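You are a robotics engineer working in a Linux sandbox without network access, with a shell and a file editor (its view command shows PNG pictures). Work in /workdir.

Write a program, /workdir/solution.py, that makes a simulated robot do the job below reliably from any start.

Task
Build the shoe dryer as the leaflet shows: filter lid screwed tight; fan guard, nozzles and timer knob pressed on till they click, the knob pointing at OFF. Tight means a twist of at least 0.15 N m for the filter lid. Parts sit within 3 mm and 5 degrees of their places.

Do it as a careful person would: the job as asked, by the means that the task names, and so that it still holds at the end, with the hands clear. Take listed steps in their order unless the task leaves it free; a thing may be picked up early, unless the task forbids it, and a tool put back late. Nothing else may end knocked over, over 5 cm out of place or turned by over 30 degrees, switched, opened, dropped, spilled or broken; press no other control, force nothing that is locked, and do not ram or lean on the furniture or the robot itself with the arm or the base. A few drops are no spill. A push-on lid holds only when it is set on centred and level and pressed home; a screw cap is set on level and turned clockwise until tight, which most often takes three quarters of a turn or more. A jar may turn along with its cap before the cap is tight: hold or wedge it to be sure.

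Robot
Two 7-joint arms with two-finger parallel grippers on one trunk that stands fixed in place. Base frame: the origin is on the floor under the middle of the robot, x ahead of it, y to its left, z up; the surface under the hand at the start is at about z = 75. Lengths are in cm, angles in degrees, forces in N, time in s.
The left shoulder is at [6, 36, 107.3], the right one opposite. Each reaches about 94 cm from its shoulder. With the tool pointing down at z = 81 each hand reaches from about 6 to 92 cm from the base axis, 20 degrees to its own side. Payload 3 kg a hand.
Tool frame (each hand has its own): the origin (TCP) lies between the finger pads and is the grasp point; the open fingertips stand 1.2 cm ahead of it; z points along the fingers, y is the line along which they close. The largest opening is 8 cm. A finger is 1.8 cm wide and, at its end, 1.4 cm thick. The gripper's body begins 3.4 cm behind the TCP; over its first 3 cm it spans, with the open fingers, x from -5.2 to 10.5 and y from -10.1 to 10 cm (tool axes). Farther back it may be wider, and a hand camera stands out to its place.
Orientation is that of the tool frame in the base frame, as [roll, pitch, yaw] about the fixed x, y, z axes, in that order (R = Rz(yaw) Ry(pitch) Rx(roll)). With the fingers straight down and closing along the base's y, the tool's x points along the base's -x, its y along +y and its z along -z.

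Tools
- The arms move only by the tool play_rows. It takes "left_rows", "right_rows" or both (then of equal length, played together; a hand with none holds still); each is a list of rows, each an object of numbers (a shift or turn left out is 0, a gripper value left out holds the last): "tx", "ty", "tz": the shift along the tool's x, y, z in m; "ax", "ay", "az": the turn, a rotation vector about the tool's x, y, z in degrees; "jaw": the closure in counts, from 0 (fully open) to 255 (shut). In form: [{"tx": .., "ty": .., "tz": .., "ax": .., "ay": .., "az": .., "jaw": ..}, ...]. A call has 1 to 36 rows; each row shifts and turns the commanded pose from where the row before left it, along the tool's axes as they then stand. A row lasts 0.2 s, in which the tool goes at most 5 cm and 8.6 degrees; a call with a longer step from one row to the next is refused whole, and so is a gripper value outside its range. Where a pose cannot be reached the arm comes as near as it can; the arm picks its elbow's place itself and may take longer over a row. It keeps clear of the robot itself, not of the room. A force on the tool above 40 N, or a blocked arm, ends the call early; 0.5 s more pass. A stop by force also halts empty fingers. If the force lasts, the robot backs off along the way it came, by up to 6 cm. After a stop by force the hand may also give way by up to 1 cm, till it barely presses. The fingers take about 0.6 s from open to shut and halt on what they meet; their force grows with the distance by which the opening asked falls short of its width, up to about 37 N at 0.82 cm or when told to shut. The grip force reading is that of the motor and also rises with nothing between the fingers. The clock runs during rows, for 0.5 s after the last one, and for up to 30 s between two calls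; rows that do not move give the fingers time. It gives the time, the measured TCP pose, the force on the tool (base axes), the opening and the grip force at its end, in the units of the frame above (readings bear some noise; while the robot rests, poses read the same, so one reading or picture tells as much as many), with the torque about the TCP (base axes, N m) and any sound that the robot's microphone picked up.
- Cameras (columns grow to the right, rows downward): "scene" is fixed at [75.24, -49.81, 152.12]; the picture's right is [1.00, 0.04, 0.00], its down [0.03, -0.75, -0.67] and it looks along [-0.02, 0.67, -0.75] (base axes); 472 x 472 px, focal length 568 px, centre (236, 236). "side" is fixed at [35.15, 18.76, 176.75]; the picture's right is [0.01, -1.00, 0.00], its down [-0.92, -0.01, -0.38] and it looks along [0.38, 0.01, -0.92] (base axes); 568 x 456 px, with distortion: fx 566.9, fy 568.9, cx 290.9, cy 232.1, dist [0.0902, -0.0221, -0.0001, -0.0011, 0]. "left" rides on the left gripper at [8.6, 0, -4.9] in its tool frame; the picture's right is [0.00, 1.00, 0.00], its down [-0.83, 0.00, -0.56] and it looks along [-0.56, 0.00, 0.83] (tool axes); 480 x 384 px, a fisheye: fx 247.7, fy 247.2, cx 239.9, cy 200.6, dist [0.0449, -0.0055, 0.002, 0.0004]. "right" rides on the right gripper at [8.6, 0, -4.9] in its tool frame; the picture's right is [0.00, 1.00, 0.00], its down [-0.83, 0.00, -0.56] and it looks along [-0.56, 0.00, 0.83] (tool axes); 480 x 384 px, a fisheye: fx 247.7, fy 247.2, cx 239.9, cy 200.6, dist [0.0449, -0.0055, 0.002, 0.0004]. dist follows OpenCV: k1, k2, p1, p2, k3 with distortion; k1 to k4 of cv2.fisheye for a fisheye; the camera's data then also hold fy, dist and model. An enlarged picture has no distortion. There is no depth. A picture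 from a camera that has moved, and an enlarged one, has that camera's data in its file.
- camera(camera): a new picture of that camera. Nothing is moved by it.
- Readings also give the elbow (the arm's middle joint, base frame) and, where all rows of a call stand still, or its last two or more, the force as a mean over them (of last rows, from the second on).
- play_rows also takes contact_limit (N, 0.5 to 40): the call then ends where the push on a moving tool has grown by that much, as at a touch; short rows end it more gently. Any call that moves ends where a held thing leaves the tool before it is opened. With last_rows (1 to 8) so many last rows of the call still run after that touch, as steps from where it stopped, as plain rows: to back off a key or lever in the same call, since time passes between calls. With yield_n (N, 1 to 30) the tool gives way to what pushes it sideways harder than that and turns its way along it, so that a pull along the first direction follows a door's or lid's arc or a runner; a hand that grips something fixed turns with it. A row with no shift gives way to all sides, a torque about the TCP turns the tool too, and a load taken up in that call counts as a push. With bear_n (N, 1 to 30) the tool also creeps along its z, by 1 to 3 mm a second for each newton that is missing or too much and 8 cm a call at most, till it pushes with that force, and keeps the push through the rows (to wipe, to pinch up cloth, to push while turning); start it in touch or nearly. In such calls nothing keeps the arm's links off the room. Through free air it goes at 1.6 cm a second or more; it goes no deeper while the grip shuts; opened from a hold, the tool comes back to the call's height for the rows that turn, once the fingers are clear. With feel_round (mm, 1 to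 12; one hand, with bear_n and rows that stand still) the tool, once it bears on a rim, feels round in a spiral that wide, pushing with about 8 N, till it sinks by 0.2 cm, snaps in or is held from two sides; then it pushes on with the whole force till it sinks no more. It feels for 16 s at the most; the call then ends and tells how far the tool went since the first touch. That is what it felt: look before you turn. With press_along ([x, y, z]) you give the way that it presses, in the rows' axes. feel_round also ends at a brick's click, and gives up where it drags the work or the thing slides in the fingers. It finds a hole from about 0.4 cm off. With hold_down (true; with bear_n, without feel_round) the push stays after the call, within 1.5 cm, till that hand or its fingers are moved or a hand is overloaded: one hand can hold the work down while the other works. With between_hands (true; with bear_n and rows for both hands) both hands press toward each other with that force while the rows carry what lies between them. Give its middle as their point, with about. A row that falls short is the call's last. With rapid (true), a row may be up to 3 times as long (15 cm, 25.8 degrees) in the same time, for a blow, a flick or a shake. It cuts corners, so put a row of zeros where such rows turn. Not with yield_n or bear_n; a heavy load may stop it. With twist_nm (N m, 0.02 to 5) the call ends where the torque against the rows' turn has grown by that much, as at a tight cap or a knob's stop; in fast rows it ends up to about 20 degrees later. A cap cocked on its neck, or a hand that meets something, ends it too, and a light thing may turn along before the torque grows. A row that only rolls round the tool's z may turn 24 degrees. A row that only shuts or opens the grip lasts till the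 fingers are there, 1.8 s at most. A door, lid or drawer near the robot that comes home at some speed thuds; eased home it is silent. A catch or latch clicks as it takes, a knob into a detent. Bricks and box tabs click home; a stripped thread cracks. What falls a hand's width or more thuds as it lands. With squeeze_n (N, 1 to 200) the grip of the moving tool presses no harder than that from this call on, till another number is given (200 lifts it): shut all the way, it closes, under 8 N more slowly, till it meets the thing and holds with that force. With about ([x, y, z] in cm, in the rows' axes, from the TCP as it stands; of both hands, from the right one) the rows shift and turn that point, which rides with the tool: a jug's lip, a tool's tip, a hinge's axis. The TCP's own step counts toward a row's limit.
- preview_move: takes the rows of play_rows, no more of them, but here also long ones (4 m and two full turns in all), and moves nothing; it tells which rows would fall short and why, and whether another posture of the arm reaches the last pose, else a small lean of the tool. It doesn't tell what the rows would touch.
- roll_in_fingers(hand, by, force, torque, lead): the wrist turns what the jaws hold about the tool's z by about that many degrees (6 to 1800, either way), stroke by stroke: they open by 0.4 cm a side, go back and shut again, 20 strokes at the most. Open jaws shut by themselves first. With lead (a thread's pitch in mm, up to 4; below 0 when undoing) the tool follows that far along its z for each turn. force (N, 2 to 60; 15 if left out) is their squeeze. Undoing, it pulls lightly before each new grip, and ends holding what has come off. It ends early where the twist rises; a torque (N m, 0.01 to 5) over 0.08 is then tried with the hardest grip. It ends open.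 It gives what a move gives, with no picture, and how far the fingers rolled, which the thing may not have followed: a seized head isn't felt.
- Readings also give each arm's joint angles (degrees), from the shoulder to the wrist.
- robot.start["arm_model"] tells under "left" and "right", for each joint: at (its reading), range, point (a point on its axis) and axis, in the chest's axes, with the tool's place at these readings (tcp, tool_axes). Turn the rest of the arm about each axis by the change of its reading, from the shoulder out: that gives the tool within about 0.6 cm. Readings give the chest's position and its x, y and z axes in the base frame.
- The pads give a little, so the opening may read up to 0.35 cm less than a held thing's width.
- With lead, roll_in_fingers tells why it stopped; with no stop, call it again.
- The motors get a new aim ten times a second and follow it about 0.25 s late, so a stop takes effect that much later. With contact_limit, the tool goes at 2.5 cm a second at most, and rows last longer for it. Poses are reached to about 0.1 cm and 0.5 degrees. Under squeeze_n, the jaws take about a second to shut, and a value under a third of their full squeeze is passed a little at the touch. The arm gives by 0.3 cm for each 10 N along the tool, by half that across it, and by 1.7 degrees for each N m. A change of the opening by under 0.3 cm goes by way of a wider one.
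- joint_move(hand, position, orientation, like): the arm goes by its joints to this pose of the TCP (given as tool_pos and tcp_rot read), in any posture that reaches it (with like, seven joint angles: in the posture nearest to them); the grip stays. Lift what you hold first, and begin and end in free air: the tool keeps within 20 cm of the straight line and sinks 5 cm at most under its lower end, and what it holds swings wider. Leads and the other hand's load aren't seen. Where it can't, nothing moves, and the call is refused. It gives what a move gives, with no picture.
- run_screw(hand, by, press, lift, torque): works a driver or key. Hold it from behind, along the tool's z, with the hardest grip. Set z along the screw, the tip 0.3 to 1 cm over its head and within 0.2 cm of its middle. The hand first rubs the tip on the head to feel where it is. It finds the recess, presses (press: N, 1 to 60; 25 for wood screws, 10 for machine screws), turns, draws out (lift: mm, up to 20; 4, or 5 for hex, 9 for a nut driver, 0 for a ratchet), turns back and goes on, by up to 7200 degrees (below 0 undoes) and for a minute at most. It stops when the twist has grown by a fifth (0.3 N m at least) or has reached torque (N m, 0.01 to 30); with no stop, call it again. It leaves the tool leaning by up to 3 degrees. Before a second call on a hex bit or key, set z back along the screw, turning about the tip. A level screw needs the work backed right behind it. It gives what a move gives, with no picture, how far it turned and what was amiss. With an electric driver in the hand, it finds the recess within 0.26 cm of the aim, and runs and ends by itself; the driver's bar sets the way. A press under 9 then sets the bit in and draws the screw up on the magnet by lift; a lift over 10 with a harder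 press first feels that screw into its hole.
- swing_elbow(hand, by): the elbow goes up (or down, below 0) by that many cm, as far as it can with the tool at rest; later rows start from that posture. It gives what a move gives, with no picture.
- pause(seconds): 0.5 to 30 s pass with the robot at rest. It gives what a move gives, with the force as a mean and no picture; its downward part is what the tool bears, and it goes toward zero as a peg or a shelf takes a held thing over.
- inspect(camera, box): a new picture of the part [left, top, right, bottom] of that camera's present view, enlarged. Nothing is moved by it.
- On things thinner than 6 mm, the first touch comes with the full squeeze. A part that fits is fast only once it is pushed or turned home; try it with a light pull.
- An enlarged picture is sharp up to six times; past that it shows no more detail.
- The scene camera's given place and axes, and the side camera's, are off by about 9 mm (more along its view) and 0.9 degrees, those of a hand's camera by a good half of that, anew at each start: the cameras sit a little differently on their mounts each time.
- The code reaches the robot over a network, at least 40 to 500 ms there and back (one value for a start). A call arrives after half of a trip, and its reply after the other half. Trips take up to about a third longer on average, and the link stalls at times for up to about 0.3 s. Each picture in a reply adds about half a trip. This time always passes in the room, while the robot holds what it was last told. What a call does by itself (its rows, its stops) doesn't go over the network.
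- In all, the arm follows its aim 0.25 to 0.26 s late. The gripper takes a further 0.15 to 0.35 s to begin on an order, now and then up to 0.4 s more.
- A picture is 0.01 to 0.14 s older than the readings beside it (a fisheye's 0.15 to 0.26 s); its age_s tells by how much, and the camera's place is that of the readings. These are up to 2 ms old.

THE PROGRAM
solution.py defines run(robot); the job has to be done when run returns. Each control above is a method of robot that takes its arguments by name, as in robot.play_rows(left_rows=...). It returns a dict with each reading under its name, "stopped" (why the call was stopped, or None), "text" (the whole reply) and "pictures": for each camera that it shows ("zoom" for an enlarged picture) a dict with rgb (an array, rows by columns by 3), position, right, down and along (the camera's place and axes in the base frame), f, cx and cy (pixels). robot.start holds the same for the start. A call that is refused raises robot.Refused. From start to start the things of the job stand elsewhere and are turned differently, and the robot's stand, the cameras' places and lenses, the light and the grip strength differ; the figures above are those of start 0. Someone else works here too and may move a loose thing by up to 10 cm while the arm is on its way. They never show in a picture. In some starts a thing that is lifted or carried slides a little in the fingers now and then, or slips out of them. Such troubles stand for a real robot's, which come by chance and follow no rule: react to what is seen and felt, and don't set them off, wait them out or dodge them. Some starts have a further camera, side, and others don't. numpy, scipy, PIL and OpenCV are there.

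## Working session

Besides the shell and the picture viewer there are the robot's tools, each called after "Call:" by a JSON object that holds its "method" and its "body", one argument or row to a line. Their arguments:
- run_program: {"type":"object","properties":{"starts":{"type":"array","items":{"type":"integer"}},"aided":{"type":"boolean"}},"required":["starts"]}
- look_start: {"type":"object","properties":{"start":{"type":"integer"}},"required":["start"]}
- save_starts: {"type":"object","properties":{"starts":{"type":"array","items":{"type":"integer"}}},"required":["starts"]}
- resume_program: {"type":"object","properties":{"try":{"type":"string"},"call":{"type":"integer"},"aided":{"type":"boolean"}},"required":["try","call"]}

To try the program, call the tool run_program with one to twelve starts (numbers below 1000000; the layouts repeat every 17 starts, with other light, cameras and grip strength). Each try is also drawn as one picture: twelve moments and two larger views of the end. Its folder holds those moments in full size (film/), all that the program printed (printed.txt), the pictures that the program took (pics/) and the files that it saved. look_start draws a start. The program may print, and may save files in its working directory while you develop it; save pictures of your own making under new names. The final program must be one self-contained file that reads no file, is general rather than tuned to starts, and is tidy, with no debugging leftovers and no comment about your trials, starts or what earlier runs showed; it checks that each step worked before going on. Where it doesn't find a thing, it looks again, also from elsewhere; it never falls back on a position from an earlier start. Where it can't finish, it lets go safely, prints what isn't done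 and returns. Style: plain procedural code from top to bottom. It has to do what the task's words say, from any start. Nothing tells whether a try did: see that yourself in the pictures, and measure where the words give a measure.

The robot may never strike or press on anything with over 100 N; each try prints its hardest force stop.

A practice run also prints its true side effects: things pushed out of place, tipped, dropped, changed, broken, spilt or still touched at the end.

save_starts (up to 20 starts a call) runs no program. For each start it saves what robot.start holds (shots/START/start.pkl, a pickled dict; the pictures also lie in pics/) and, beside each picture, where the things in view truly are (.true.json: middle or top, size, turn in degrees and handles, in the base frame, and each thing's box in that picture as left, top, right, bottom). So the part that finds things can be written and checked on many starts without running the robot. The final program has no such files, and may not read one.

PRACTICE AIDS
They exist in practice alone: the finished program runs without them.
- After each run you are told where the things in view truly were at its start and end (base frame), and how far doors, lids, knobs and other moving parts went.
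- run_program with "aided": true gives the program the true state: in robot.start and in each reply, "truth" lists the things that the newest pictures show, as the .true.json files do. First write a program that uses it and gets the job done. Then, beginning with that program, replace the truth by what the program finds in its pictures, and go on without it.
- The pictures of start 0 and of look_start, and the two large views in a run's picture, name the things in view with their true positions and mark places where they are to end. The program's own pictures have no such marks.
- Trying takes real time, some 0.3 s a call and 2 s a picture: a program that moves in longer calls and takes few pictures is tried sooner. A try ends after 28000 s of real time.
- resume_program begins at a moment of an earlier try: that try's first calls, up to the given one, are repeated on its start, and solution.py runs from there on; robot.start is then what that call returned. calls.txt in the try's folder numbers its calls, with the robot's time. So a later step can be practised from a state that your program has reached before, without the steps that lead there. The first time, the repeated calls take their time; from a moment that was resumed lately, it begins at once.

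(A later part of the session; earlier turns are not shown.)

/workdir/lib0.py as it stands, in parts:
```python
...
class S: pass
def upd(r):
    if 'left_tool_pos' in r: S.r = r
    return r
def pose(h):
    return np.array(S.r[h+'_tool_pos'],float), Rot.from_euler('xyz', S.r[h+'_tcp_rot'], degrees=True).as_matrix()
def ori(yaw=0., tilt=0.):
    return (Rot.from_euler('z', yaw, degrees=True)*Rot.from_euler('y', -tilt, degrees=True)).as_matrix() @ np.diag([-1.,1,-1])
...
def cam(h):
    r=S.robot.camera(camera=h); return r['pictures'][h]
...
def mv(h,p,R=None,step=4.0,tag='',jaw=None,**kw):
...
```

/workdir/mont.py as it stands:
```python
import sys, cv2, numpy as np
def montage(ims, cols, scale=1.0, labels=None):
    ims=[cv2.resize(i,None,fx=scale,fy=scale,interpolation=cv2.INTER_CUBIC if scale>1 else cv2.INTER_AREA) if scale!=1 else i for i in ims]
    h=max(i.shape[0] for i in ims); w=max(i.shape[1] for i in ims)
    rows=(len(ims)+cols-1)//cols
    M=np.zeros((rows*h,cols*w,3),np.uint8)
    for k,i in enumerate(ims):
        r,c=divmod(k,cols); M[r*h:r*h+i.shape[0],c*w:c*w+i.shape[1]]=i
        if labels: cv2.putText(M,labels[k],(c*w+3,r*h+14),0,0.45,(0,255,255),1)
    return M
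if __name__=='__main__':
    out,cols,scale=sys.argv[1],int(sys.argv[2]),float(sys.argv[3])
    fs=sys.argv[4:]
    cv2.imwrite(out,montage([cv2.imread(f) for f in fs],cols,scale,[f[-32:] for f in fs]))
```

```bash
cd /workdir; d=$(ls -d runs/* | tail -1); cat $d/printed.txt;  python3 mont.py tmp/a.png 4 0.8 $(ls $d/pics/*zoom.png | tail -12)
```

```text
roll [71.58, 23.09, 85.38] [-179.9, 0.7, 100.6] 7.04 ['fingers rolled: 861.0', 'strokes: 7'] the twist at the wrist rose to the torque asked for 261.1 ['stopped', 'text', 'clock', 'chest position', 'chest axes', 'stops so far', 'fingers rolled', 'strokes', 'truth', 'pictures']
grip [71.58, 23.09, 85.37] [-179.8, 0.6, 100.7] F [-3.0, 0.6, 2.6] T [0.03, -0.47, -0.16] open 4.69 37.0  [] 263.1
rest [71.58, 23.09, 85.36] [-179.8, 0.6, 100.8] F [-0.8, 0.5, 2.8] T [-0.03, 0.5, -0.01] open 4.69 37.2  [] 264.6
turn [71.58, 23.09, 85.35] [-179.9, 0.7, 100.3] F [1.1, 0.5, -0.9] T [-0.05, 0.53, -0.12] open 4.69 36.5 stopped in row 2 (left hand): the torque grew by the amount asked; the [] 265.8
turn [71.58, 23.05, 85.34] [-179.8, 0.7, 99.8] F [4.8, -1.6, 0.4] T [0.0, 0.31, -0.25] open 4.66 36.3 stopped in row 2 (left hand): the torque grew by the amount asked; the [] 267.1
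turn [71.58, 23.05, 85.33] [-179.8, 0.7, 99.3] F [2.8, -0.3, 0.3] T [0.01, 0.08, -0.26] open 4.67 36.0 stopped in row 2 (left hand): the torque grew by the amount asked; the [] 268.3
open [71.59, 23.05, 85.33] [-179.8, 0.7, 100.1] F [0.5, -0.2, -0.1] T [0.0, 0.02, -0.01] open 6.43 0.2  [] 269.6
  settled 1 [ 0.02  0.12 -0.04] 0.24502017006511437
down [55.81, 52.22, 77.64] [-179.6, 0.3, 179.9] F [0.1, 1.0, 0.2] T [0.04, 0.02, -0.01] open 7.74 0.0  [] 280.1
  settled 5 [ 0.04  0.1  -0.04] 0.37402560856101963
grip [55.94, 52.29, 77.56] [-179.9, -0.2, 179.9] F [-0.1, -0.5, 0.1] T [-0.01, 0.02, 0.0] open 5.77 28.7  [] 289.2
lifted [56.1, 52.37, 90.0] [-180.0, 0.0, 179.9] F [0.1, 0.3, -0.5] T [0.01, 0.04, 0.01] open 5.77 29.1  [] 292.4
  settled 5 [-0.117 -0.105  0.08 ] 0.36055500081778313
guard touch [81.95, 19.21, 83.14] [179.7, 0.0, 168.0] F [-3.1, 0.1, -2.3] T [0.02, 0.04, -0.01] open 5.77 29.0 stopped in row 10 (left hand): the force on the tool changed by as muc [] 308.4
bear8 [81.88, 19.2, 82.69] [-180.0, 0.1, 168.0] F [-4.2, 0.4, 5.8] T [-0.08, 0.15, 0.01] open 5.77 29.4  ['heard: snap'] 310.2
bear14 [81.88, 19.2, 82.69] [179.9, 0.4, 168.0] F [0.2, -0.1, 12.2] T [-0.08, 0.26, -0.02] open 5.77 29.0  [] 311.9
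bear20 [81.88, 19.2, 82.69] [179.9, 0.7, 168.0] F [-1.5, 0.0, 20.0] T [-0.09, 0.14, 0.03] open 5.77 29.4  [] 313.7
bear28 [81.89, 19.2, 82.68] [179.9, 1.0, 168.0] F [-3.6, 0.8, 27.9] T [-0.09, 0.12, -0.05] open 5.77 29.2  [] 315.4
open [81.89, 19.21, 82.68] [179.9, 1.0, 168.0] F [-0.4, 0.1, 0.4] T [0.0, -0.02, -0.02] open 7.97 0.2  [] 317.9
  settled 5 [0.01 0.03 0.03] 0.30011623122818326
down [77.5, 49.54, 88.3] [-179.8, 0.1, -169.6] F [0.6, 0.1, 0.7] T [0.0, 0.04, 0.03] open 4.97 0.1  [] 335.5
  settled 1 [-0.03 -0.05 -0.03] 0.24502017006510846
grip [77.49, 49.53, 88.17] [-179.8, 0.1, -170.1] F [-0.5, -0.3, -0.3] T [-0.02, 0.0, -0.02] open 2.52 27.8  [] 338.5
lifted [77.41, 49.68, 98.92] [-179.8, 0.1, -170.1] F [-0.3, -0.1, -0.8] T [-0.03, 0.01, -0.02] open 2.52 27.9  [] 341.4
  settled 0 [ 0.03 -0.04  0.14] 0.22360677504512655
tube in [82.5, 31.52, 95.66] [180.0, 0.0, 176.9] F [0.5, -0.8, 0.0] T [-0.02, 0.03, -0.01] open 2.52 27.6 stopped in row 4 (left hand): the force on the tool changed by as much [] 349.0
bear [82.46, 31.52, 94.69] [-179.6, -0.2, 176.9] F [0.6, -0.6, -0.7] T [-0.05, 0.05, 0.01] open 2.52 28.0  [] 350.7
bear [82.5, 31.5, 93.28] [-179.7, 0.0, 176.9] F [-4.4, -0.3, 13.2] T [0.02, 0.2, -0.03] open 2.52 27.3  [] 352.4
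open [82.49, 31.49, 93.18] [-179.7, -0.1, 176.9] F [0.0, 0.4, 0.2] T [-0.04, 0.04, 0.01] open 5.02 0.1  [] 354.5
  settled 2 [-0.05 -0.01 -0.01] 0.2998835205649797
down [69.92, 45.24, 76.92] [179.9, -0.3, -175.2] F [0.0, 0.9, 0.7] T [0.01, -0.01, 0.03] open 7.4 0.1  [] 369.1
  settled 5 [-0.06  0.04  0.06] 0.10000000000000003
grip [70.01, 45.02, 76.96] [-179.7, 0.1, -175.1] F [-0.6, 2.7, 3.3] T [-0.48, -0.01, -0.04] open 5.55 18.3  [] 377.2
lifted [70.14, 45.05, 89.83] [179.8, -0.1, -175.1] F [0.0, 0.7, 0.4] T [0.0, 0.02, -0.02] open 5.55 18.0  [] 380.0
  settled 1 [-0.03  0.03 -0.08] 0.24502017006510757
collar on [82.36, 31.45, 92.73] [179.7, -0.2, 177.1] F [0.1, 0.1, -0.1] T [-0.04, 0.03, 0.0] open 5.55 18.3  [] 391.2
open [82.37, 31.49, 92.74] [179.7, -0.2, 177.1] F [-0.2, 0.1, -0.4] T [0.02, -0.01, 0.02] open 8.0 0.0  [] 393.1
  settled 0 [ 0.11 -0.01 -0.02] 0.14142134726242872
down [61.92, 44.88, 78.61] [-179.9, 0.0, -174.9] F [0.3, -0.5, 0.1] T [-0.01, 0.0, 0.03] open 5.99 0.1  [] 404.4
  settled 5 [0.   0.01 0.01] 0.1732554347692592
grip [62.07, 44.95, 78.5] [179.6, 0.5, -175.3] F [-0.3, -0.1, 1.0] T [0.01, 0.0, 0.02] open 3.81 28.5  [] 413.3
lifted [62.17, 45.06, 103.38] [-179.9, -0.2, -174.8] F [-0.5, 0.5, -0.6] T [0.01, 0.0, 0.0] open 3.81 28.1  [] 417.1
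  settled 0 [ 0.04  0.03 -0.08] 0.1414213472624282
nozzle touch [82.6, 31.32, 98.6] [180.0, 0.0, 177.1] F [-0.5, 0.5, 0.3] T [0.02, 0.06, 0.0] open 3.81 28.3 stopped in row 5 (left hand): the force on the tool changed by as much [] 425.2
bear8 [82.59, 31.33, 98.57] [179.9, 0.1, 177.1] F [-0.8, 0.7, 7.3] T [0.06, 0.11, 0.03] open 3.81 28.2  [] 427.1
bear14 [82.62, 31.35, 98.55] [179.8, 0.2, 177.1] F [-1.3, 0.0, 13.7] T [0.1, 0.16, -0.03] open 3.81 29.1  [] 428.8
bear20 [82.61, 31.4, 97.54] [180.0, 0.4, 177.1] F [0.3, 0.1, 7.0] T [0.0, -0.01, -0.03] open 3.81 28.7  [] 430.5
bear28 [82.83, 31.37, 97.18] [-179.9, 1.3, 177.1] F [0.9, -0.4, 24.4] T [-0.03, -0.13, 0.0] open 3.81 28.1  ['heard: snap'] 432.3
open [82.9, 31.37, 97.23] [-179.9, 1.4, 177.1] F [0.2, 0.2, -0.2] T [0.01, 0.01, 0.02] open 6.03 0.3  [] 434.9
wall [50.09, 54.95, 92.34] [180.0, -0.2, -180.0] F [0.8, -1.6, -0.8] T [-0.02, -0.02, 0.0] open 6.03 0.1 stopped in row 9 (left hand): the force on the tool changed by as much [] 444.6
```

View /workdir/tmp/a.png

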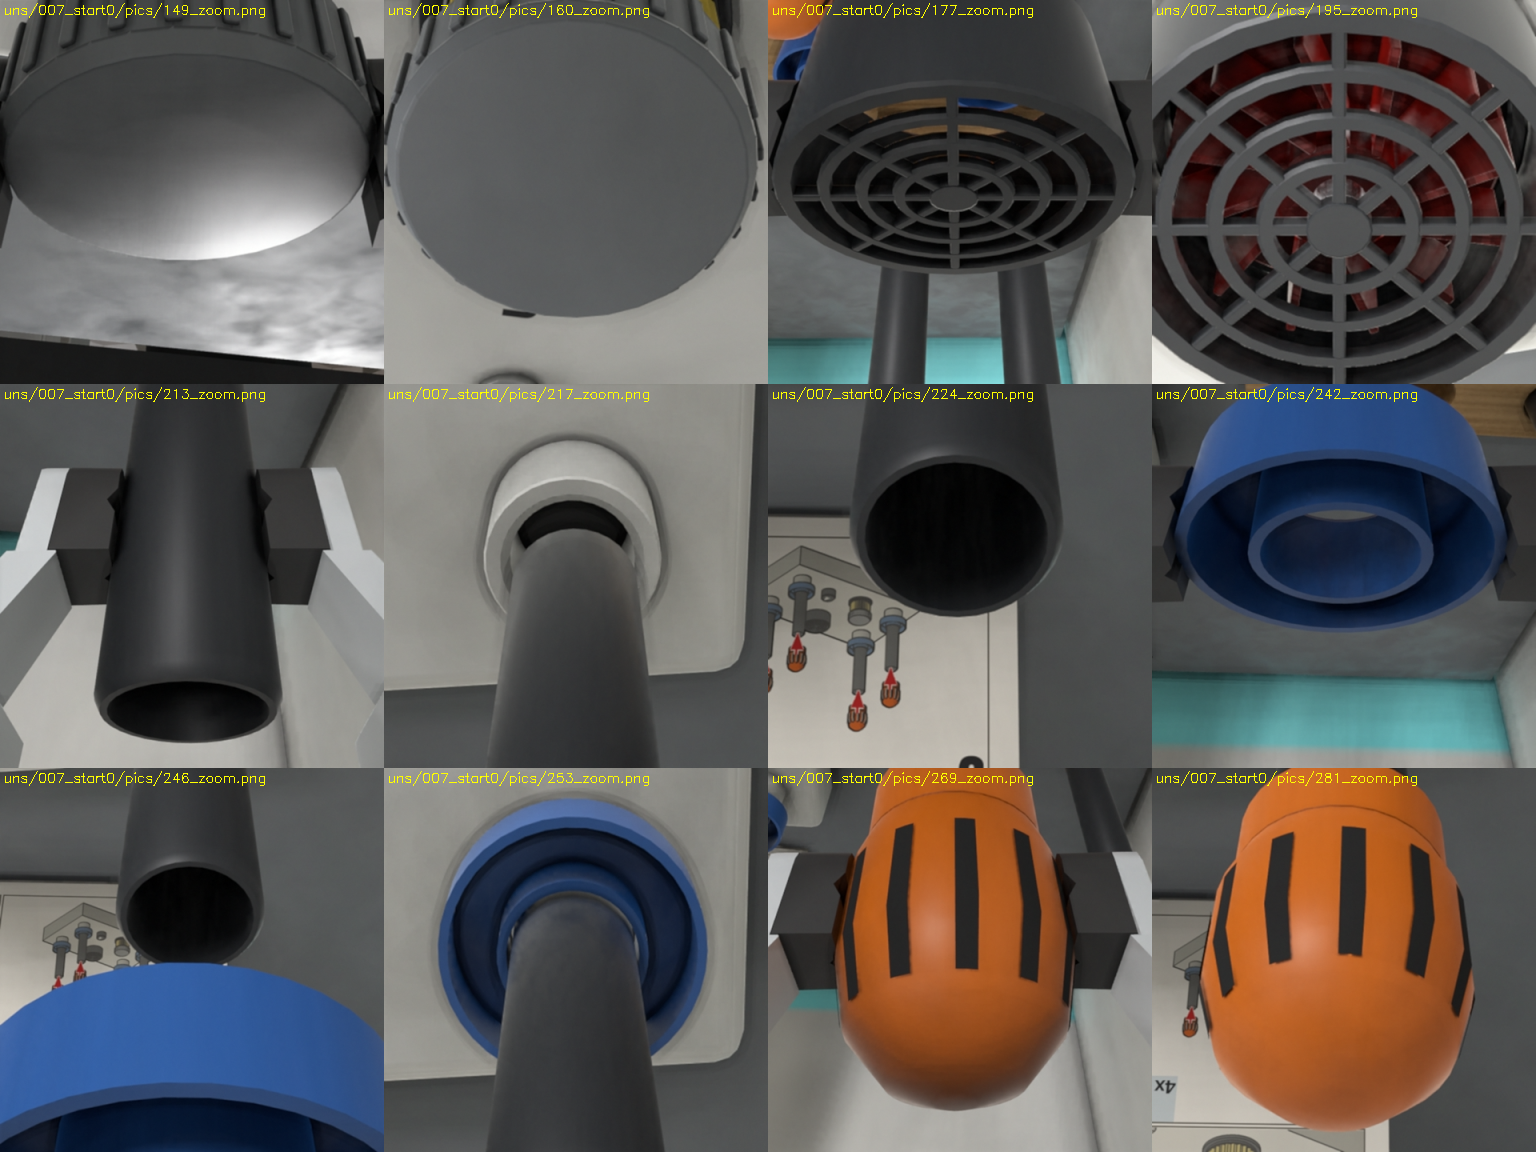

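```bash
cd /workdir; cat > e6.py <<'EOF'
def snap(h,tag,scene=False):
    upd(S.robot.pause(seconds=0.5))
    pic=cam(h); pic['hand']=h; pic['p'],pic['R']=pose(h); pic['tag']=tag; pic['r']={k:v for k,v in S.r.items() if k not in('pictures','text')}; S.data.append(pic)
    if scene:
        q=cam('scene'); q['tag']='scene'; q['r']=pic['r']; S.data.append(q)
def view(T,yaw,roll,d,tilt=0):
    R=ori(yaw,tilt)@Rot.from_euler('x',roll,degrees=True).as_matrix()
    dirn=R@np.array([-np.sin(np.radians(22)),0,np.cos(np.radians(22))])
    return np.array(T)-d*dirn-R@[8.6,0,-4.9], R
def run(robot):
    S.robot=robot; S.r=robot.start; S.data=[]
    b=[t for t in robot.start['truth'] if t['name']=='dryer base'][0]['centre']; T=[b[0],b[1],80.6]
    mv('right',[48,-36,108],ori(0,0))
    h='left'
    mv(h,[66,22,108],ori(0,0)); snap(h,'V1')
    for k,(yaw,roll,d) in enumerate([(-50,20,25),(-10,-22,24),(55,-20,25),(10,22,24)]):
        mv(h,*view(T,yaw,roll,d)); snap(h,'C%d'%k,k==0)
    mv(h,[68,48,102],ori(0,0)); snap(h,'L',True)
    mv(h,[50,45,106],ori(0,0))
    h='right'
    mv(h,[68,-8,102],ori(10,0)); snap(h,'R',True)
    T[1]-=4
    for k,(yaw,roll,d) in enumerate([(-10,22,26),(60,0,25),(30,25,30)]):
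        p,R=view(T,yaw,roll,d); mv(h,p,R,tag=str(p)); snap(h,'D%d'%k)
    pickle.dump(S.data,open('data.pkl','wb'))
EOF
cat lib0.py e6.py > solution.py; python3 - <<'EOF'
exec(open('/workdir/solution.py').read())
for a in [(-50,20,25),(-10,-22,24),(55,-20,25),(10,22,24),(-10,22,26),(60,0,25),(30,25,30)]: print(a,view([75,22,80.6],*a)[0])
EOF
```

```text
(-50, 20, 25) [79.297 26.605 97.777]
(-10, -22, 24) [73.487 15.666 96.689]
(55, -20, 25) [79.682 17.787 97.777]
(10, 22, 24) [73.487 28.334 96.689]
(-10, 22, 26) [75.127 29.284 98.408]
(60, 0, 25) [74.617 21.337 98.88 ]
(30, 25, 30) [ 67.873  29.068 101.369]
```

```bash
cd /workdir; python3 - <<'EOF'
s=open('e6.py').read()
s=s.replace("T[1]-=4","T[1]-=6; T[0]-=2").replace("for k,(yaw,roll,d) in enumerate([(-10,22,26),(60,0,25),(30,25,30)]):\n        p,R=view(T,yaw,roll,d)","for k,(yaw,roll,d,t) in enumerate([(0,-26,28,0),(75,0,28,22),(40,20,29,22)]):\n        p,R=view(T,yaw,roll,d,t)")
open('e6.py','w').write(s)
exec(open('lib0.py').read()+s)
for a in [(0,-26,28,0),(75,0,28,22),(40,20,29,22)]: print(a,view([73,16,80.6],*a)[0])
EOF
cat lib0.py e6.py > solution.py
```

```text
(0, -26, 28, 0) [71.111  6.767 99.53 ]
(75, 0, 28, 22) [70.505  6.687 99.42 ]
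(40, 20, 29, 22) [60.629 15.437 98.91 ]
```

Call:
{"method": "run_program", "body": {
  "starts": [1,4,6,8,10,11,15,3],
  "aided": true
}}

```text
start 1: the program ran to its end; ended at 38 s after 35 calls; force stops 0; side effects: none; picture: runs/008_start1/film.png
truly, at the start (base frame, cm): dryer base middle [74.8, 20.0, 80.0], turned -93.0 degrees; air tube middle [82.4, 49.6, 83.0], turned -95.0 degrees; drip collar middle [75.3, 54.8, 76.3], turned -95.0 degrees; air tube middle [85.8, -9.5, 83.0], turned -94.0 degrees; drip collar middle [78.6, -4.3, 76.3], turned -94.0 degrees; air tube middle [82.9, 55.8, 83.0], turned -95.0 degrees; drip collar middle [74.6, 45.6, 76.3], turned -95.0 degrees; air tube middle [85.4, -15.6, 83.0], turned -94.0 degrees; drip collar middle [78.0, -13.5, 76.3], turned -94.0 degrees; fan wheel middle [59.7, 46.8, 76.2], turned -95.0 degrees; air filter middle [63.8, -3.3, 77.0], turned -94.0 degrees; nozzle middle [67.3, 55.4, 78.2], turned -95.0 degrees; nozzle middle [70.7, -3.8, 78.2], turned -94.0 degrees; nozzle middle [66.6, 46.2, 78.2], turned -95.0 degrees; nozzle middle [70.0, -12.9, 78.2], turned -94.0 degrees; fan guard middle [60.5, 55.9, 76.9], turned -95.0 degrees
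truly, at the end (base frame, cm): dryer base middle [74.8, 20.0, 80.0], turned -93.0 degrees; air tube middle [82.4, 49.6, 83.0], turned -95.0 degrees; drip collar middle [75.3, 54.8, 76.3], turned -95.0 degrees; air tube middle [85.8, -9.5, 83.0], turned -94.0 degrees; drip collar middle [78.6, -4.3, 76.3], turned -94.0 degrees; air tube middle [82.9, 55.8, 83.0], turned -95.0 degrees; drip collar middle [74.6, 45.6, 76.3], turned -95.0 degrees; air tube middle [85.4, -15.6, 83.0], turned -94.0 degrees; drip collar middle [78.0, -13.5, 76.3], turned -94.0 degrees; fan wheel middle [59.7, 46.8, 76.2], turned -95.0 degrees; air filter middle [63.8, -3.3, 77.0], turned -94.0 degrees; nozzle middle [67.3, 55.4, 78.2], turned -95.0 degrees; nozzle middle [70.7, -3.8, 78.2], turned -94.0 degrees; nozzle middle [66.6, 46.2, 78.2], turned -95.0 degrees; nozzle middle [70.0, -12.9, 78.2], turned -94.0 degrees; fan guard middle [60.5, 55.9, 76.9], turned -95.0 degrees
[70.911  4.767 99.53 ] [70.98, 4.78, 99.64] [154.1, -0.2, 179.7] F [0.1, -1.1, -0.3] T [-0.02, -0.04, -0.04] open 8.01 0.0  [] 29.6
[70.305  4.687 99.42 ] [70.28, 4.69, 99.36] [179.7, 21.7, -104.8] F [0.6, -0.4, 0.4] T [-0.01, 0.04, -0.03] open 8.01 0.1  [] 33.4
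[60.429 13.437 98.91 ] [60.44, 13.45, 98.9] [-160.0, 22.3, -139.9] F [-0.7, 0.1, 0.7] T [0.02, 0.01, 0.01] open 8.01 0.1  [] 37.1

start 4: the program ran to its end; ended at 41 s after 35 calls; force stops 0; side effects: none; picture: runs/008_start4/film.png
truly, at the start (base frame, cm): dryer base middle [74.4, 25.7, 80.0], turned -90.0 degrees; air tube middle [83.6, 57.8, 83.0], turned -90.0 degrees; drip collar middle [76.1, 62.3, 76.3], turned -90.0 degrees; air tube middle [82.5, -2.2, 83.0], turned -89.0 degrees; drip collar middle [75.0, 2.3, 76.3], turned -89.0 degrees; air tube middle [83.6, 64.0, 83.0], turned -90.0 degrees; drip collar middle [76.1, 53.1, 76.3], turned -90.0 degrees; air tube middle [82.6, -8.4, 83.0], turned -89.0 degrees; drip collar middle [75.1, -6.9, 76.3], turned -89.0 degrees; fan wheel middle [61.2, 53.1, 76.2], turned -90.0 degrees; air filter middle [60.1, 2.2, 77.0], turned -89.0 degrees; nozzle middle [68.1, 62.3, 78.2], turned -90.0 degrees; nozzle middle [67.0, 2.2, 78.2], turned -89.0 degrees; nozzle middle [68.1, 53.1, 78.2], turned -90.0 degrees; nozzle middle [67.1, -7.0, 78.2], turned -89.0 degrees; fan guard middle [61.2, 62.3, 76.9], turned -90.0 degrees
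truly, at the end (base frame, cm): dryer base middle [74.4, 25.7, 80.0], turned -90.0 degrees; air tube middle [83.6, 57.8, 83.0], turned -90.0 degrees; drip collar middle [76.1, 62.3, 76.3], turned -90.0 degrees; air tube middle [82.5, -2.2, 83.0], turned -89.0 degrees; drip collar middle [75.0, 2.3, 76.3], turned -89.0 degrees; air tube middle [83.6, 64.0, 83.0], turned -90.0 degrees; drip collar middle [76.1, 53.1, 76.3], turned -90.0 degrees; air tube middle [82.6, -8.4, 83.0], turned -89.0 degrees; drip collar middle [75.1, -6.9, 76.3], turned -89.0 degrees; fan wheel middle [61.2, 53.1, 76.2], turned -90.0 degrees; air filter middle [60.1, 2.2, 77.0], turned -89.0 degrees; nozzle middle [68.1, 62.3, 78.2], turned -90.0 degrees; nozzle middle [67.0, 2.2, 78.2], turned -89.0 degrees; nozzle middle [68.1, 53.1, 78.2], turned -90.0 degrees; nozzle middle [67.1, -7.0, 78.2], turned -89.0 degrees; fan guard middle [61.2, 62.3, 76.9], turned -90.0 degrees
[70.511 10.467 99.53 ] [70.84, 10.28, 99.65] [153.9, -0.1, -180.0] F [-0.4, -0.1, 0.3] T [0.05, -0.02, 0.02] open 8.0 0.1  [] 31.5
[69.905 10.387 99.42 ] [69.86, 10.61, 99.32] [-179.8, 22.0, -104.7] F [0.1, -0.5, -0.7] T [-0.04, -0.01, 0.0] open 8.0 0.1  [] 35.5
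[60.029 19.137 98.91 ] [59.87, 19.11, 99.09] [-160.1, 21.8, -139.8] F [-0.9, 0.5, 0.1] T [-0.05, 0.03, 0.0] open 8.0 0.0  [] 39.3

start 6: the program ran to its end; ended at 37 s after 35 calls; force stops 0; side effects: none; picture: runs/008_start6/film.png
truly, at the start (base frame, cm): dryer base middle [74.1, 20.4, 80.0], turned -103.0 degrees; air tube middle [83.9, 50.9, 83.0], turned -87.0 degrees; drip collar middle [76.1, 55.1, 76.3], turned -87.0 degrees; air tube middle [85.6, -10.9, 83.0], turned -95.0 degrees; drip collar middle [78.5, -5.7, 76.3], turned -95.0 degrees; air tube middle [83.5, 57.1, 83.0], turned -87.0 degrees; drip collar middle [76.6, 45.9, 76.3], turned -87.0 degrees; air tube middle [85.0, -17.1, 83.0], turned -95.0 degrees; drip collar middle [77.7, -14.8, 76.3], turned -95.0 degrees; fan wheel middle [61.8, 45.0, 76.2], turned -87.0 degrees; air filter middle [63.7, -4.3, 77.0], turned -95.0 degrees; nozzle middle [68.1, 54.6, 78.2], turned -87.0 degrees; nozzle middle [70.5, -5.0, 78.2], turned -95.0 degrees; nozzle middle [68.7, 45.4, 78.2], turned -87.0 degrees; nozzle middle [69.7, -14.1, 78.2], turned -95.0 degrees; fan guard middle [61.2, 54.2, 76.9], turned -87.0 degrees
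truly, at the end (base frame, cm): dryer base middle [74.1, 20.4, 80.0], turned -103.0 degrees; air tube middle [83.9, 50.9, 83.0], turned -87.0 degrees; drip collar middle [76.1, 55.1, 76.3], turned -87.0 degrees; air tube middle [85.6, -10.9, 83.0], turned -95.0 degrees; drip collar middle [78.5, -5.7, 76.3], turned -95.0 degrees; air tube middle [83.5, 57.1, 83.0], turned -87.0 degrees; drip collar middle [76.6, 45.9, 76.3], turned -87.0 degrees; air tube middle [85.0, -17.1, 83.0], turned -95.0 degrees; drip collar middle [77.7, -14.8, 76.3], turned -95.0 degrees; fan wheel middle [61.8, 45.0, 76.2], turned -87.0 degrees; air filter middle [63.7, -4.3, 77.0], turned -95.0 degrees; nozzle middle [68.1, 54.6, 78.2], turned -87.0 degrees; nozzle middle [70.5, -5.0, 78.2], turned -95.0 degrees; nozzle middle [68.7, 45.4, 78.2], turned -87.0 degrees; nozzle middle [69.7, -14.1, 78.2], turned -95.0 degrees; fan guard middle [61.2, 54.2, 76.9], turned -87.0 degrees
[70.211  5.167 99.53 ] [70.45, 5.05, 99.29] [154.0, 0.1, 180.0] F [0.0, 0.0, -0.5] T [0.02, 0.05, 0.0] open 8.01 0.0  [] 29.2
[69.605  5.087 99.42 ] [69.7, 5.2, 99.6] [179.8, 22.1, -105.1] F [0.7, 0.3, -0.1] T [-0.01, -0.01, 0.01] open 8.01 0.1  [] 33.0
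[59.729 13.837 98.91 ] [59.53, 13.82, 99.13] [-160.1, 21.8, -139.9] F [-0.4, 0.9, 0.1] T [-0.03, -0.03, -0.03] open 8.01 0.0  [] 36.1

start 8: the program ran to its end; ended at 41 s after 35 calls; force stops 0; side effects: none; picture: runs/008_start8/film.png
truly, at the start (base frame, cm): dryer base middle [77.5, 21.4, 80.0], turned -90.0 degrees; air tube middle [83.9, 48.6, 83.0], turned -89.0 degrees; drip collar middle [76.3, 53.2, 76.3], turned -89.0 degrees; air tube middle [87.2, -10.5, 83.0], turned -89.0 degrees; drip collar middle [79.6, -6.1, 76.3], turned -89.0 degrees; air tube middle [83.8, 54.8, 83.0], turned -89.0 degrees; drip collar middle [76.5, 44.0, 76.3], turned -89.0 degrees; air tube middle [87.3, -16.7, 83.0], turned -89.0 degrees; drip collar middle [79.8, -15.3, 76.3], turned -89.0 degrees; fan wheel middle [61.6, 43.8, 76.2], turned -89.0 degrees; air filter middle [64.7, -6.4, 77.0], turned -89.0 degrees; nozzle middle [68.3, 53.1, 78.2], turned -89.0 degrees; nozzle middle [71.6, -6.2, 78.2], turned -89.0 degrees; nozzle middle [68.5, 43.9, 78.2], turned -89.0 degrees; nozzle middle [71.8, -15.4, 78.2], turned -89.0 degrees; fan guard middle [61.4, 53.0, 76.9], turned -89.0 degrees
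truly, at the end (base frame, cm): dryer base middle [77.5, 21.4, 80.0], turned -90.0 degrees; air tube middle [83.9, 48.6, 83.0], turned -89.0 degrees; drip collar middle [76.3, 53.2, 76.3], turned -89.0 degrees; air tube middle [87.2, -10.5, 83.0], turned -89.0 degrees; drip collar middle [79.6, -6.1, 76.3], turned -89.0 degrees; air tube middle [83.8, 54.8, 83.0], turned -89.0 degrees; drip collar middle [76.5, 44.0, 76.3], turned -89.0 degrees; air tube middle [87.3, -16.7, 83.0], turned -89.0 degrees; drip collar middle [79.8, -15.3, 76.3], turned -89.0 degrees; fan wheel middle [61.6, 43.8, 76.2], turned -89.0 degrees; air filter middle [64.7, -6.4, 77.0], turned -89.0 degrees; nozzle middle [68.3, 53.1, 78.2], turned -89.0 degrees; nozzle middle [71.6, -6.2, 78.2], turned -89.0 degrees; nozzle middle [68.5, 43.9, 78.2], turned -89.0 degrees; nozzle middle [71.8, -15.4, 78.2], turned -89.0 degrees; fan guard middle [61.4, 53.0, 76.9], turned -89.0 degrees
[73.611  6.167 99.53 ] [73.68, 6.06, 99.49] [154.1, -0.2, -179.9] F [0.3, -0.2, -0.4] T [-0.01, -0.02, 0.01] open 8.02 0.1  [] 31.5
[73.005  6.087 99.42 ] [72.92, 6.1, 99.4] [179.7, 21.8, -105.4] F [-0.4, -1.1, 0.2] T [0.02, 0.01, 0.03] open 8.02 0.0  [] 36.1
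[63.129 14.837 98.91 ] [63.04, 14.81, 98.79] [-160.0, 22.4, -139.8] F [-0.1, 0.3, 0.0] T [-0.04, -0.04, -0.02] open 8.02 0.1  [] 39.3

start 10: the program ran to its end; ended at 52 s after 35 calls; force stops 0; side effects: none; picture: runs/008_start10/film.png
truly, at the start (base frame, cm): dryer base middle [64.8, 24.7, 80.0], turned -90.0 degrees; air tube middle [81.0, 54.0, 83.0], turned -97.0 degrees; drip collar middle [74.1, 59.5, 76.3], turned -97.0 degrees; air tube middle [86.6, -2.4, 83.0], turned -90.0 degrees; drip collar middle [79.1, 2.1, 76.3], turned -90.0 degrees; air tube middle [81.8, 60.1, 83.0], turned -97.0 degrees; drip collar middle [73.0, 50.4, 76.3], turned -97.0 degrees; air tube middle [86.7, -8.6, 83.0], turned -90.0 degrees; drip collar middle [79.2, -7.1, 76.3], turned -90.0 degrees; fan wheel middle [58.2, 52.3, 76.2], turned -97.0 degrees; air filter middle [64.2, 2.0, 77.0], turned -90.0 degrees; nozzle middle [66.2, 60.5, 78.2], turned -97.0 degrees; nozzle middle [71.1, 2.1, 78.2], turned -90.0 degrees; nozzle middle [65.0, 51.4, 78.2], turned -97.0 degrees; nozzle middle [71.2, -7.1, 78.2], turned -90.0 degrees; fan guard middle [59.4, 61.4, 76.9], turned -97.0 degrees
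truly, at the end (base frame, cm): dryer base middle [64.8, 24.7, 80.0], turned -90.0 degrees; air tube middle [81.0, 54.0, 83.0], turned -97.0 degrees; drip collar middle [74.1, 59.5, 76.3], turned -97.0 degrees; air tube middle [86.6, -2.4, 83.0], turned -90.0 degrees; drip collar middle [79.1, 2.1, 76.3], turned -90.0 degrees; air tube middle [81.8, 60.1, 83.0], turned -97.0 degrees; drip collar middle [73.0, 50.4, 76.3], turned -97.0 degrees; air tube middle [86.7, -8.6, 83.0], turned -90.0 degrees; drip collar middle [79.2, -7.1, 76.3], turned -90.0 degrees; fan wheel middle [58.2, 52.3, 76.2], turned -97.0 degrees; air filter middle [64.2, 2.0, 77.0], turned -90.0 degrees; nozzle middle [66.2, 60.5, 78.2], turned -97.0 degrees; nozzle middle [71.1, 2.1, 78.2], turned -90.0 degrees; nozzle middle [65.0, 51.4, 78.2], turned -97.0 degrees; nozzle middle [71.2, -7.1, 78.2], turned -90.0 degrees; fan guard middle [59.4, 61.4, 76.9], turned -97.0 degrees
[60.911  9.467 99.53 ] [61.4, 9.42, 99.58] [153.9, 0.2, 179.7] F [0.2, -0.6, -0.2] T [0.03, 0.02, 0.04] open 8.0 0.1  [] 40.0
[60.305  9.387 99.42 ] [59.99, 9.38, 99.37] [-180.0, 21.8, -104.7] F [0.3, -1.3, 0.8] T [0.01, -0.01, -0.03] open 8.0 0.0  [] 45.0
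[50.429 18.137 98.91 ] [50.44, 18.08, 98.88] [-160.2, 22.2, -140.1] F [-0.5, 0.3, 0.3] T [-0.01, 0.01, -0.01] open 8.0 0.0  [] 49.4

start 11: the program ran to its end; ended at 39 s after 35 calls; force stops 0; side effects: none; picture: runs/008_start11/film.png
truly, at the start (base frame, cm): dryer base middle [78.8, 22.6, 80.0], turned -92.0 degrees; air tube middle [86.9, 51.7, 83.0], turned -93.0 degrees; drip collar middle [79.6, 56.7, 76.3], turned -93.0 degrees; air tube middle [83.2, -9.5, 83.0], turned -90.0 degrees; drip collar middle [75.7, -4.9, 76.3], turned -90.0 degrees; air tube middle [87.1, 57.9, 83.0], turned -93.0 degrees; drip collar middle [79.2, 47.5, 76.3], turned -93.0 degrees; air tube middle [83.2, -15.7, 83.0], turned -90.0 degrees; drip collar middle [75.7, -14.1, 76.3], turned -90.0 degrees; fan wheel middle [64.3, 48.1, 76.2], turned -93.0 degrees; air filter middle [60.8, -4.8, 77.0], turned -90.0 degrees; nozzle middle [71.6, 57.0, 78.2], turned -93.0 degrees; nozzle middle [67.7, -4.9, 78.2], turned -90.0 degrees; nozzle middle [71.2, 47.8, 78.2], turned -93.0 degrees; nozzle middle [67.7, -14.1, 78.2], turned -90.0 degrees; fan guard middle [64.7, 57.3, 76.9], turned -93.0 degrees
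truly, at the end (base frame, cm): dryer base middle [78.8, 22.6, 80.0], turned -92.0 degrees; air tube middle [86.9, 51.7, 83.0], turned -93.0 degrees; drip collar middle [79.6, 56.7, 76.3], turned -93.0 degrees; air tube middle [83.2, -9.5, 83.0], turned -90.0 degrees; drip collar middle [75.7, -4.9, 76.3], turned -90.0 degrees; air tube middle [87.1, 57.9, 83.0], turned -93.0 degrees; drip collar middle [79.2, 47.5, 76.3], turned -93.0 degrees; air tube middle [83.2, -15.7, 83.0], turned -90.0 degrees; drip collar middle [75.7, -14.1, 76.3], turned -90.0 degrees; fan wheel middle [64.3, 48.1, 76.2], turned -93.0 degrees; air filter middle [60.8, -4.8, 77.0], turned -90.0 degrees; nozzle middle [71.6, 57.0, 78.2], turned -93.0 degrees; nozzle middle [67.7, -4.9, 78.2], turned -90.0 degrees; nozzle middle [71.2, 47.8, 78.2], turned -93.0 degrees; nozzle middle [67.7, -14.1, 78.2], turned -90.0 degrees; fan guard middle [64.7, 57.3, 76.9], turned -93.0 degrees
[74.911  7.367 99.53 ] [74.76, 7.18, 99.43] [154.5, -0.3, 179.9] F [0.2, 0.6, 0.5] T [-0.01, -0.02, 0.01] open 8.01 0.0  [] 30.5
[74.305  7.287 99.42 ] [74.17, 7.55, 99.4] [-179.6, 22.3, -104.4] F [-0.5, -0.4, -0.2] T [-0.02, -0.06, -0.05] open 8.01 0.1  [] 34.4
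[64.429 16.037 98.91 ] [64.52, 15.94, 99.12] [-160.3, 21.8, -140.3] F [0.9, 0.9, 0.1] T [-0.03, -0.05, -0.01] open 8.01 0.0  [] 37.7

start 15: the program ran to its end; ended at 40 s after 35 calls; force stops 0; side effects: none; picture: runs/008_start15/film.png
truly, at the start (base frame, cm): dryer base middle [74.3, 22.1, 80.0], turned -79.0 degrees; air tube middle [85.4, 53.2, 83.0], turned -87.0 degrees; drip collar middle [77.7, 57.4, 76.3], turned -87.0 degrees; air tube middle [82.0, -7.1, 83.0], turned -86.0 degrees; drip collar middle [74.2, -3.0, 76.3], turned -86.0 degrees; air tube middle [85.2, 59.4, 83.0], turned -87.0 degrees; drip collar middle [78.2, 48.3, 76.3], turned -87.0 degrees; air tube middle [82.4, -13.2, 83.0], turned -86.0 degrees; drip collar middle [74.8, -12.1, 76.3], turned -86.0 degrees; fan wheel middle [63.3, 47.6, 76.2], turned -87.0 degrees; air filter middle [59.3, -3.9, 77.0], turned -86.0 degrees; nozzle middle [69.8, 57.1, 78.2], turned -87.0 degrees; nozzle middle [66.2, -3.5, 78.2], turned -86.0 degrees; nozzle middle [70.2, 47.9, 78.2], turned -87.0 degrees; nozzle middle [66.8, -12.7, 78.2], turned -86.0 degrees; fan guard middle [62.9, 56.8, 76.9], turned -87.0 degrees
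truly, at the end (base frame, cm): dryer base middle [74.3, 22.1, 80.0], turned -79.0 degrees; air tube middle [85.4, 53.2, 83.0], turned -87.0 degrees; drip collar middle [77.7, 57.4, 76.3], turned -87.0 degrees; air tube middle [82.0, -7.1, 83.0], turned -86.0 degrees; drip collar middle [74.2, -3.0, 76.3], turned -86.0 degrees; air tube middle [85.2, 59.4, 83.0], turned -87.0 degrees; drip collar middle [78.2, 48.3, 76.3], turned -87.0 degrees; air tube middle [82.4, -13.2, 83.0], turned -86.0 degrees; drip collar middle [74.8, -12.1, 76.3], turned -86.0 degrees; fan wheel middle [63.3, 47.6, 76.2], turned -87.0 degrees; air filter middle [59.3, -3.9, 77.0], turned -86.0 degrees; nozzle middle [69.8, 57.1, 78.2], turned -87.0 degrees; nozzle middle [66.2, -3.5, 78.2], turned -86.0 degrees; nozzle middle [70.2, 47.9, 78.2], turned -87.0 degrees; nozzle middle [66.8, -12.7, 78.2], turned -86.0 degrees; fan guard middle [62.9, 56.8, 76.9], turned -87.0 degrees
[70.411  6.867 99.53 ] [70.16, 6.79, 99.35] [154.1, -0.3, 179.9] F [0.4, 0.9, -0.1] T [-0.01, 0.0, 0.0] open 8.01 0.0  [] 31.1
[69.805  6.787 99.42 ] [69.96, 6.69, 99.42] [-179.6, 22.2, -104.9] F [0.8, 0.7, -0.4] T [-0.03, 0.02, -0.01] open 8.01 0.0  [] 35.1
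[59.929 15.537 98.91 ] [59.97, 15.55, 99.02] [-159.9, 21.9, -139.7] F [-0.2, 0.7, -0.1] T [0.03, 0.03, 0.02] open 8.01 0.1  [] 39.1

start 3: the program ran to its end; ended at 47 s after 35 calls; force stops 0; side effects: none; picture: runs/008_start3/film.png
truly, at the start (base frame, cm): dryer base middle [70.0, 21.7, 80.0], turned -88.0 degrees; air tube middle [82.4, 52.1, 83.0], turned -92.0 degrees; drip collar middle [75.1, 57.0, 76.3], turned -92.0 degrees; air tube middle [79.3, -6.8, 83.0], turned -83.0 degrees; drip collar middle [71.3, -3.2, 76.3], turned -83.0 degrees; air tube middle [82.6, 58.3, 83.0], turned -92.0 degrees; drip collar middle [74.7, 47.8, 76.3], turned -92.0 degrees; air tube middle [80.0, -13.0, 83.0], turned -83.0 degrees; drip collar middle [72.4, -12.3, 76.3], turned -83.0 degrees; fan wheel middle [59.8, 48.3, 76.2], turned -92.0 degrees; air filter middle [56.5, -4.9, 77.0], turned -83.0 degrees; nozzle middle [67.1, 57.3, 78.2], turned -92.0 degrees; nozzle middle [63.3, -4.1, 78.2], turned -83.0 degrees; nozzle middle [66.7, 48.1, 78.2], turned -92.0 degrees; nozzle middle [64.4, -13.2, 78.2], turned -83.0 degrees; fan guard middle [60.2, 57.5, 76.9], turned -92.0 degrees
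truly, at the end (base frame, cm): dryer base middle [70.0, 21.7, 80.0], turned -88.0 degrees; air tube middle [82.4, 52.1, 83.0], turned -92.0 degrees; drip collar middle [75.1, 57.0, 76.3], turned -92.0 degrees; air tube middle [79.3, -6.8, 83.0], turned -83.0 degrees; drip collar middle [71.3, -3.2, 76.3], turned -83.0 degrees; air tube middle [82.6, 58.3, 83.0], turned -92.0 degrees; drip collar middle [74.7, 47.8, 76.3], turned -92.0 degrees; air tube middle [80.0, -13.0, 83.0], turned -83.0 degrees; drip collar middle [72.4, -12.3, 76.3], turned -83.0 degrees; fan wheel middle [59.8, 48.3, 76.2], turned -92.0 degrees; air filter middle [56.5, -4.9, 77.0], turned -83.0 degrees; nozzle middle [67.1, 57.3, 78.2], turned -92.0 degrees; nozzle middle [63.3, -4.1, 78.2], turned -83.0 degrees; nozzle middle [66.7, 48.1, 78.2], turned -92.0 degrees; nozzle middle [64.4, -13.2, 78.2], turned -83.0 degrees; fan guard middle [60.2, 57.5, 76.9], turned -92.0 degrees
[66.111  6.467 99.53 ] [66.14, 6.26, 99.45] [154.1, -0.5, 179.9] F [1.0, 1.2, -0.5] T [0.0, 0.04, 0.02] open 8.01 0.0  [] 35.8
[65.505  6.387 99.42 ] [65.6, 6.39, 99.5] [-179.7, 21.9, -105.0] F [1.0, 0.1, 0.6] T [0.02, 0.02, 0.02] open 8.01 0.0  [] 40.6
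[55.629 15.137 98.91 ] [55.64, 15.03, 99.09] [-160.3, 22.0, -140.0] F [-0.4, -0.2, -0.2] T [-0.02, 0.01, -0.01] open 8.01 0.0  [] 44.6
```

```bash
cd /workdir; ls runs
```

```text
002_start0
003_start0
004_start0
005_start0
006_start0
007_start0
008_start1
008_start10
008_start11
008_start15
008_start3
008_start4
008_start6
008_start8
```

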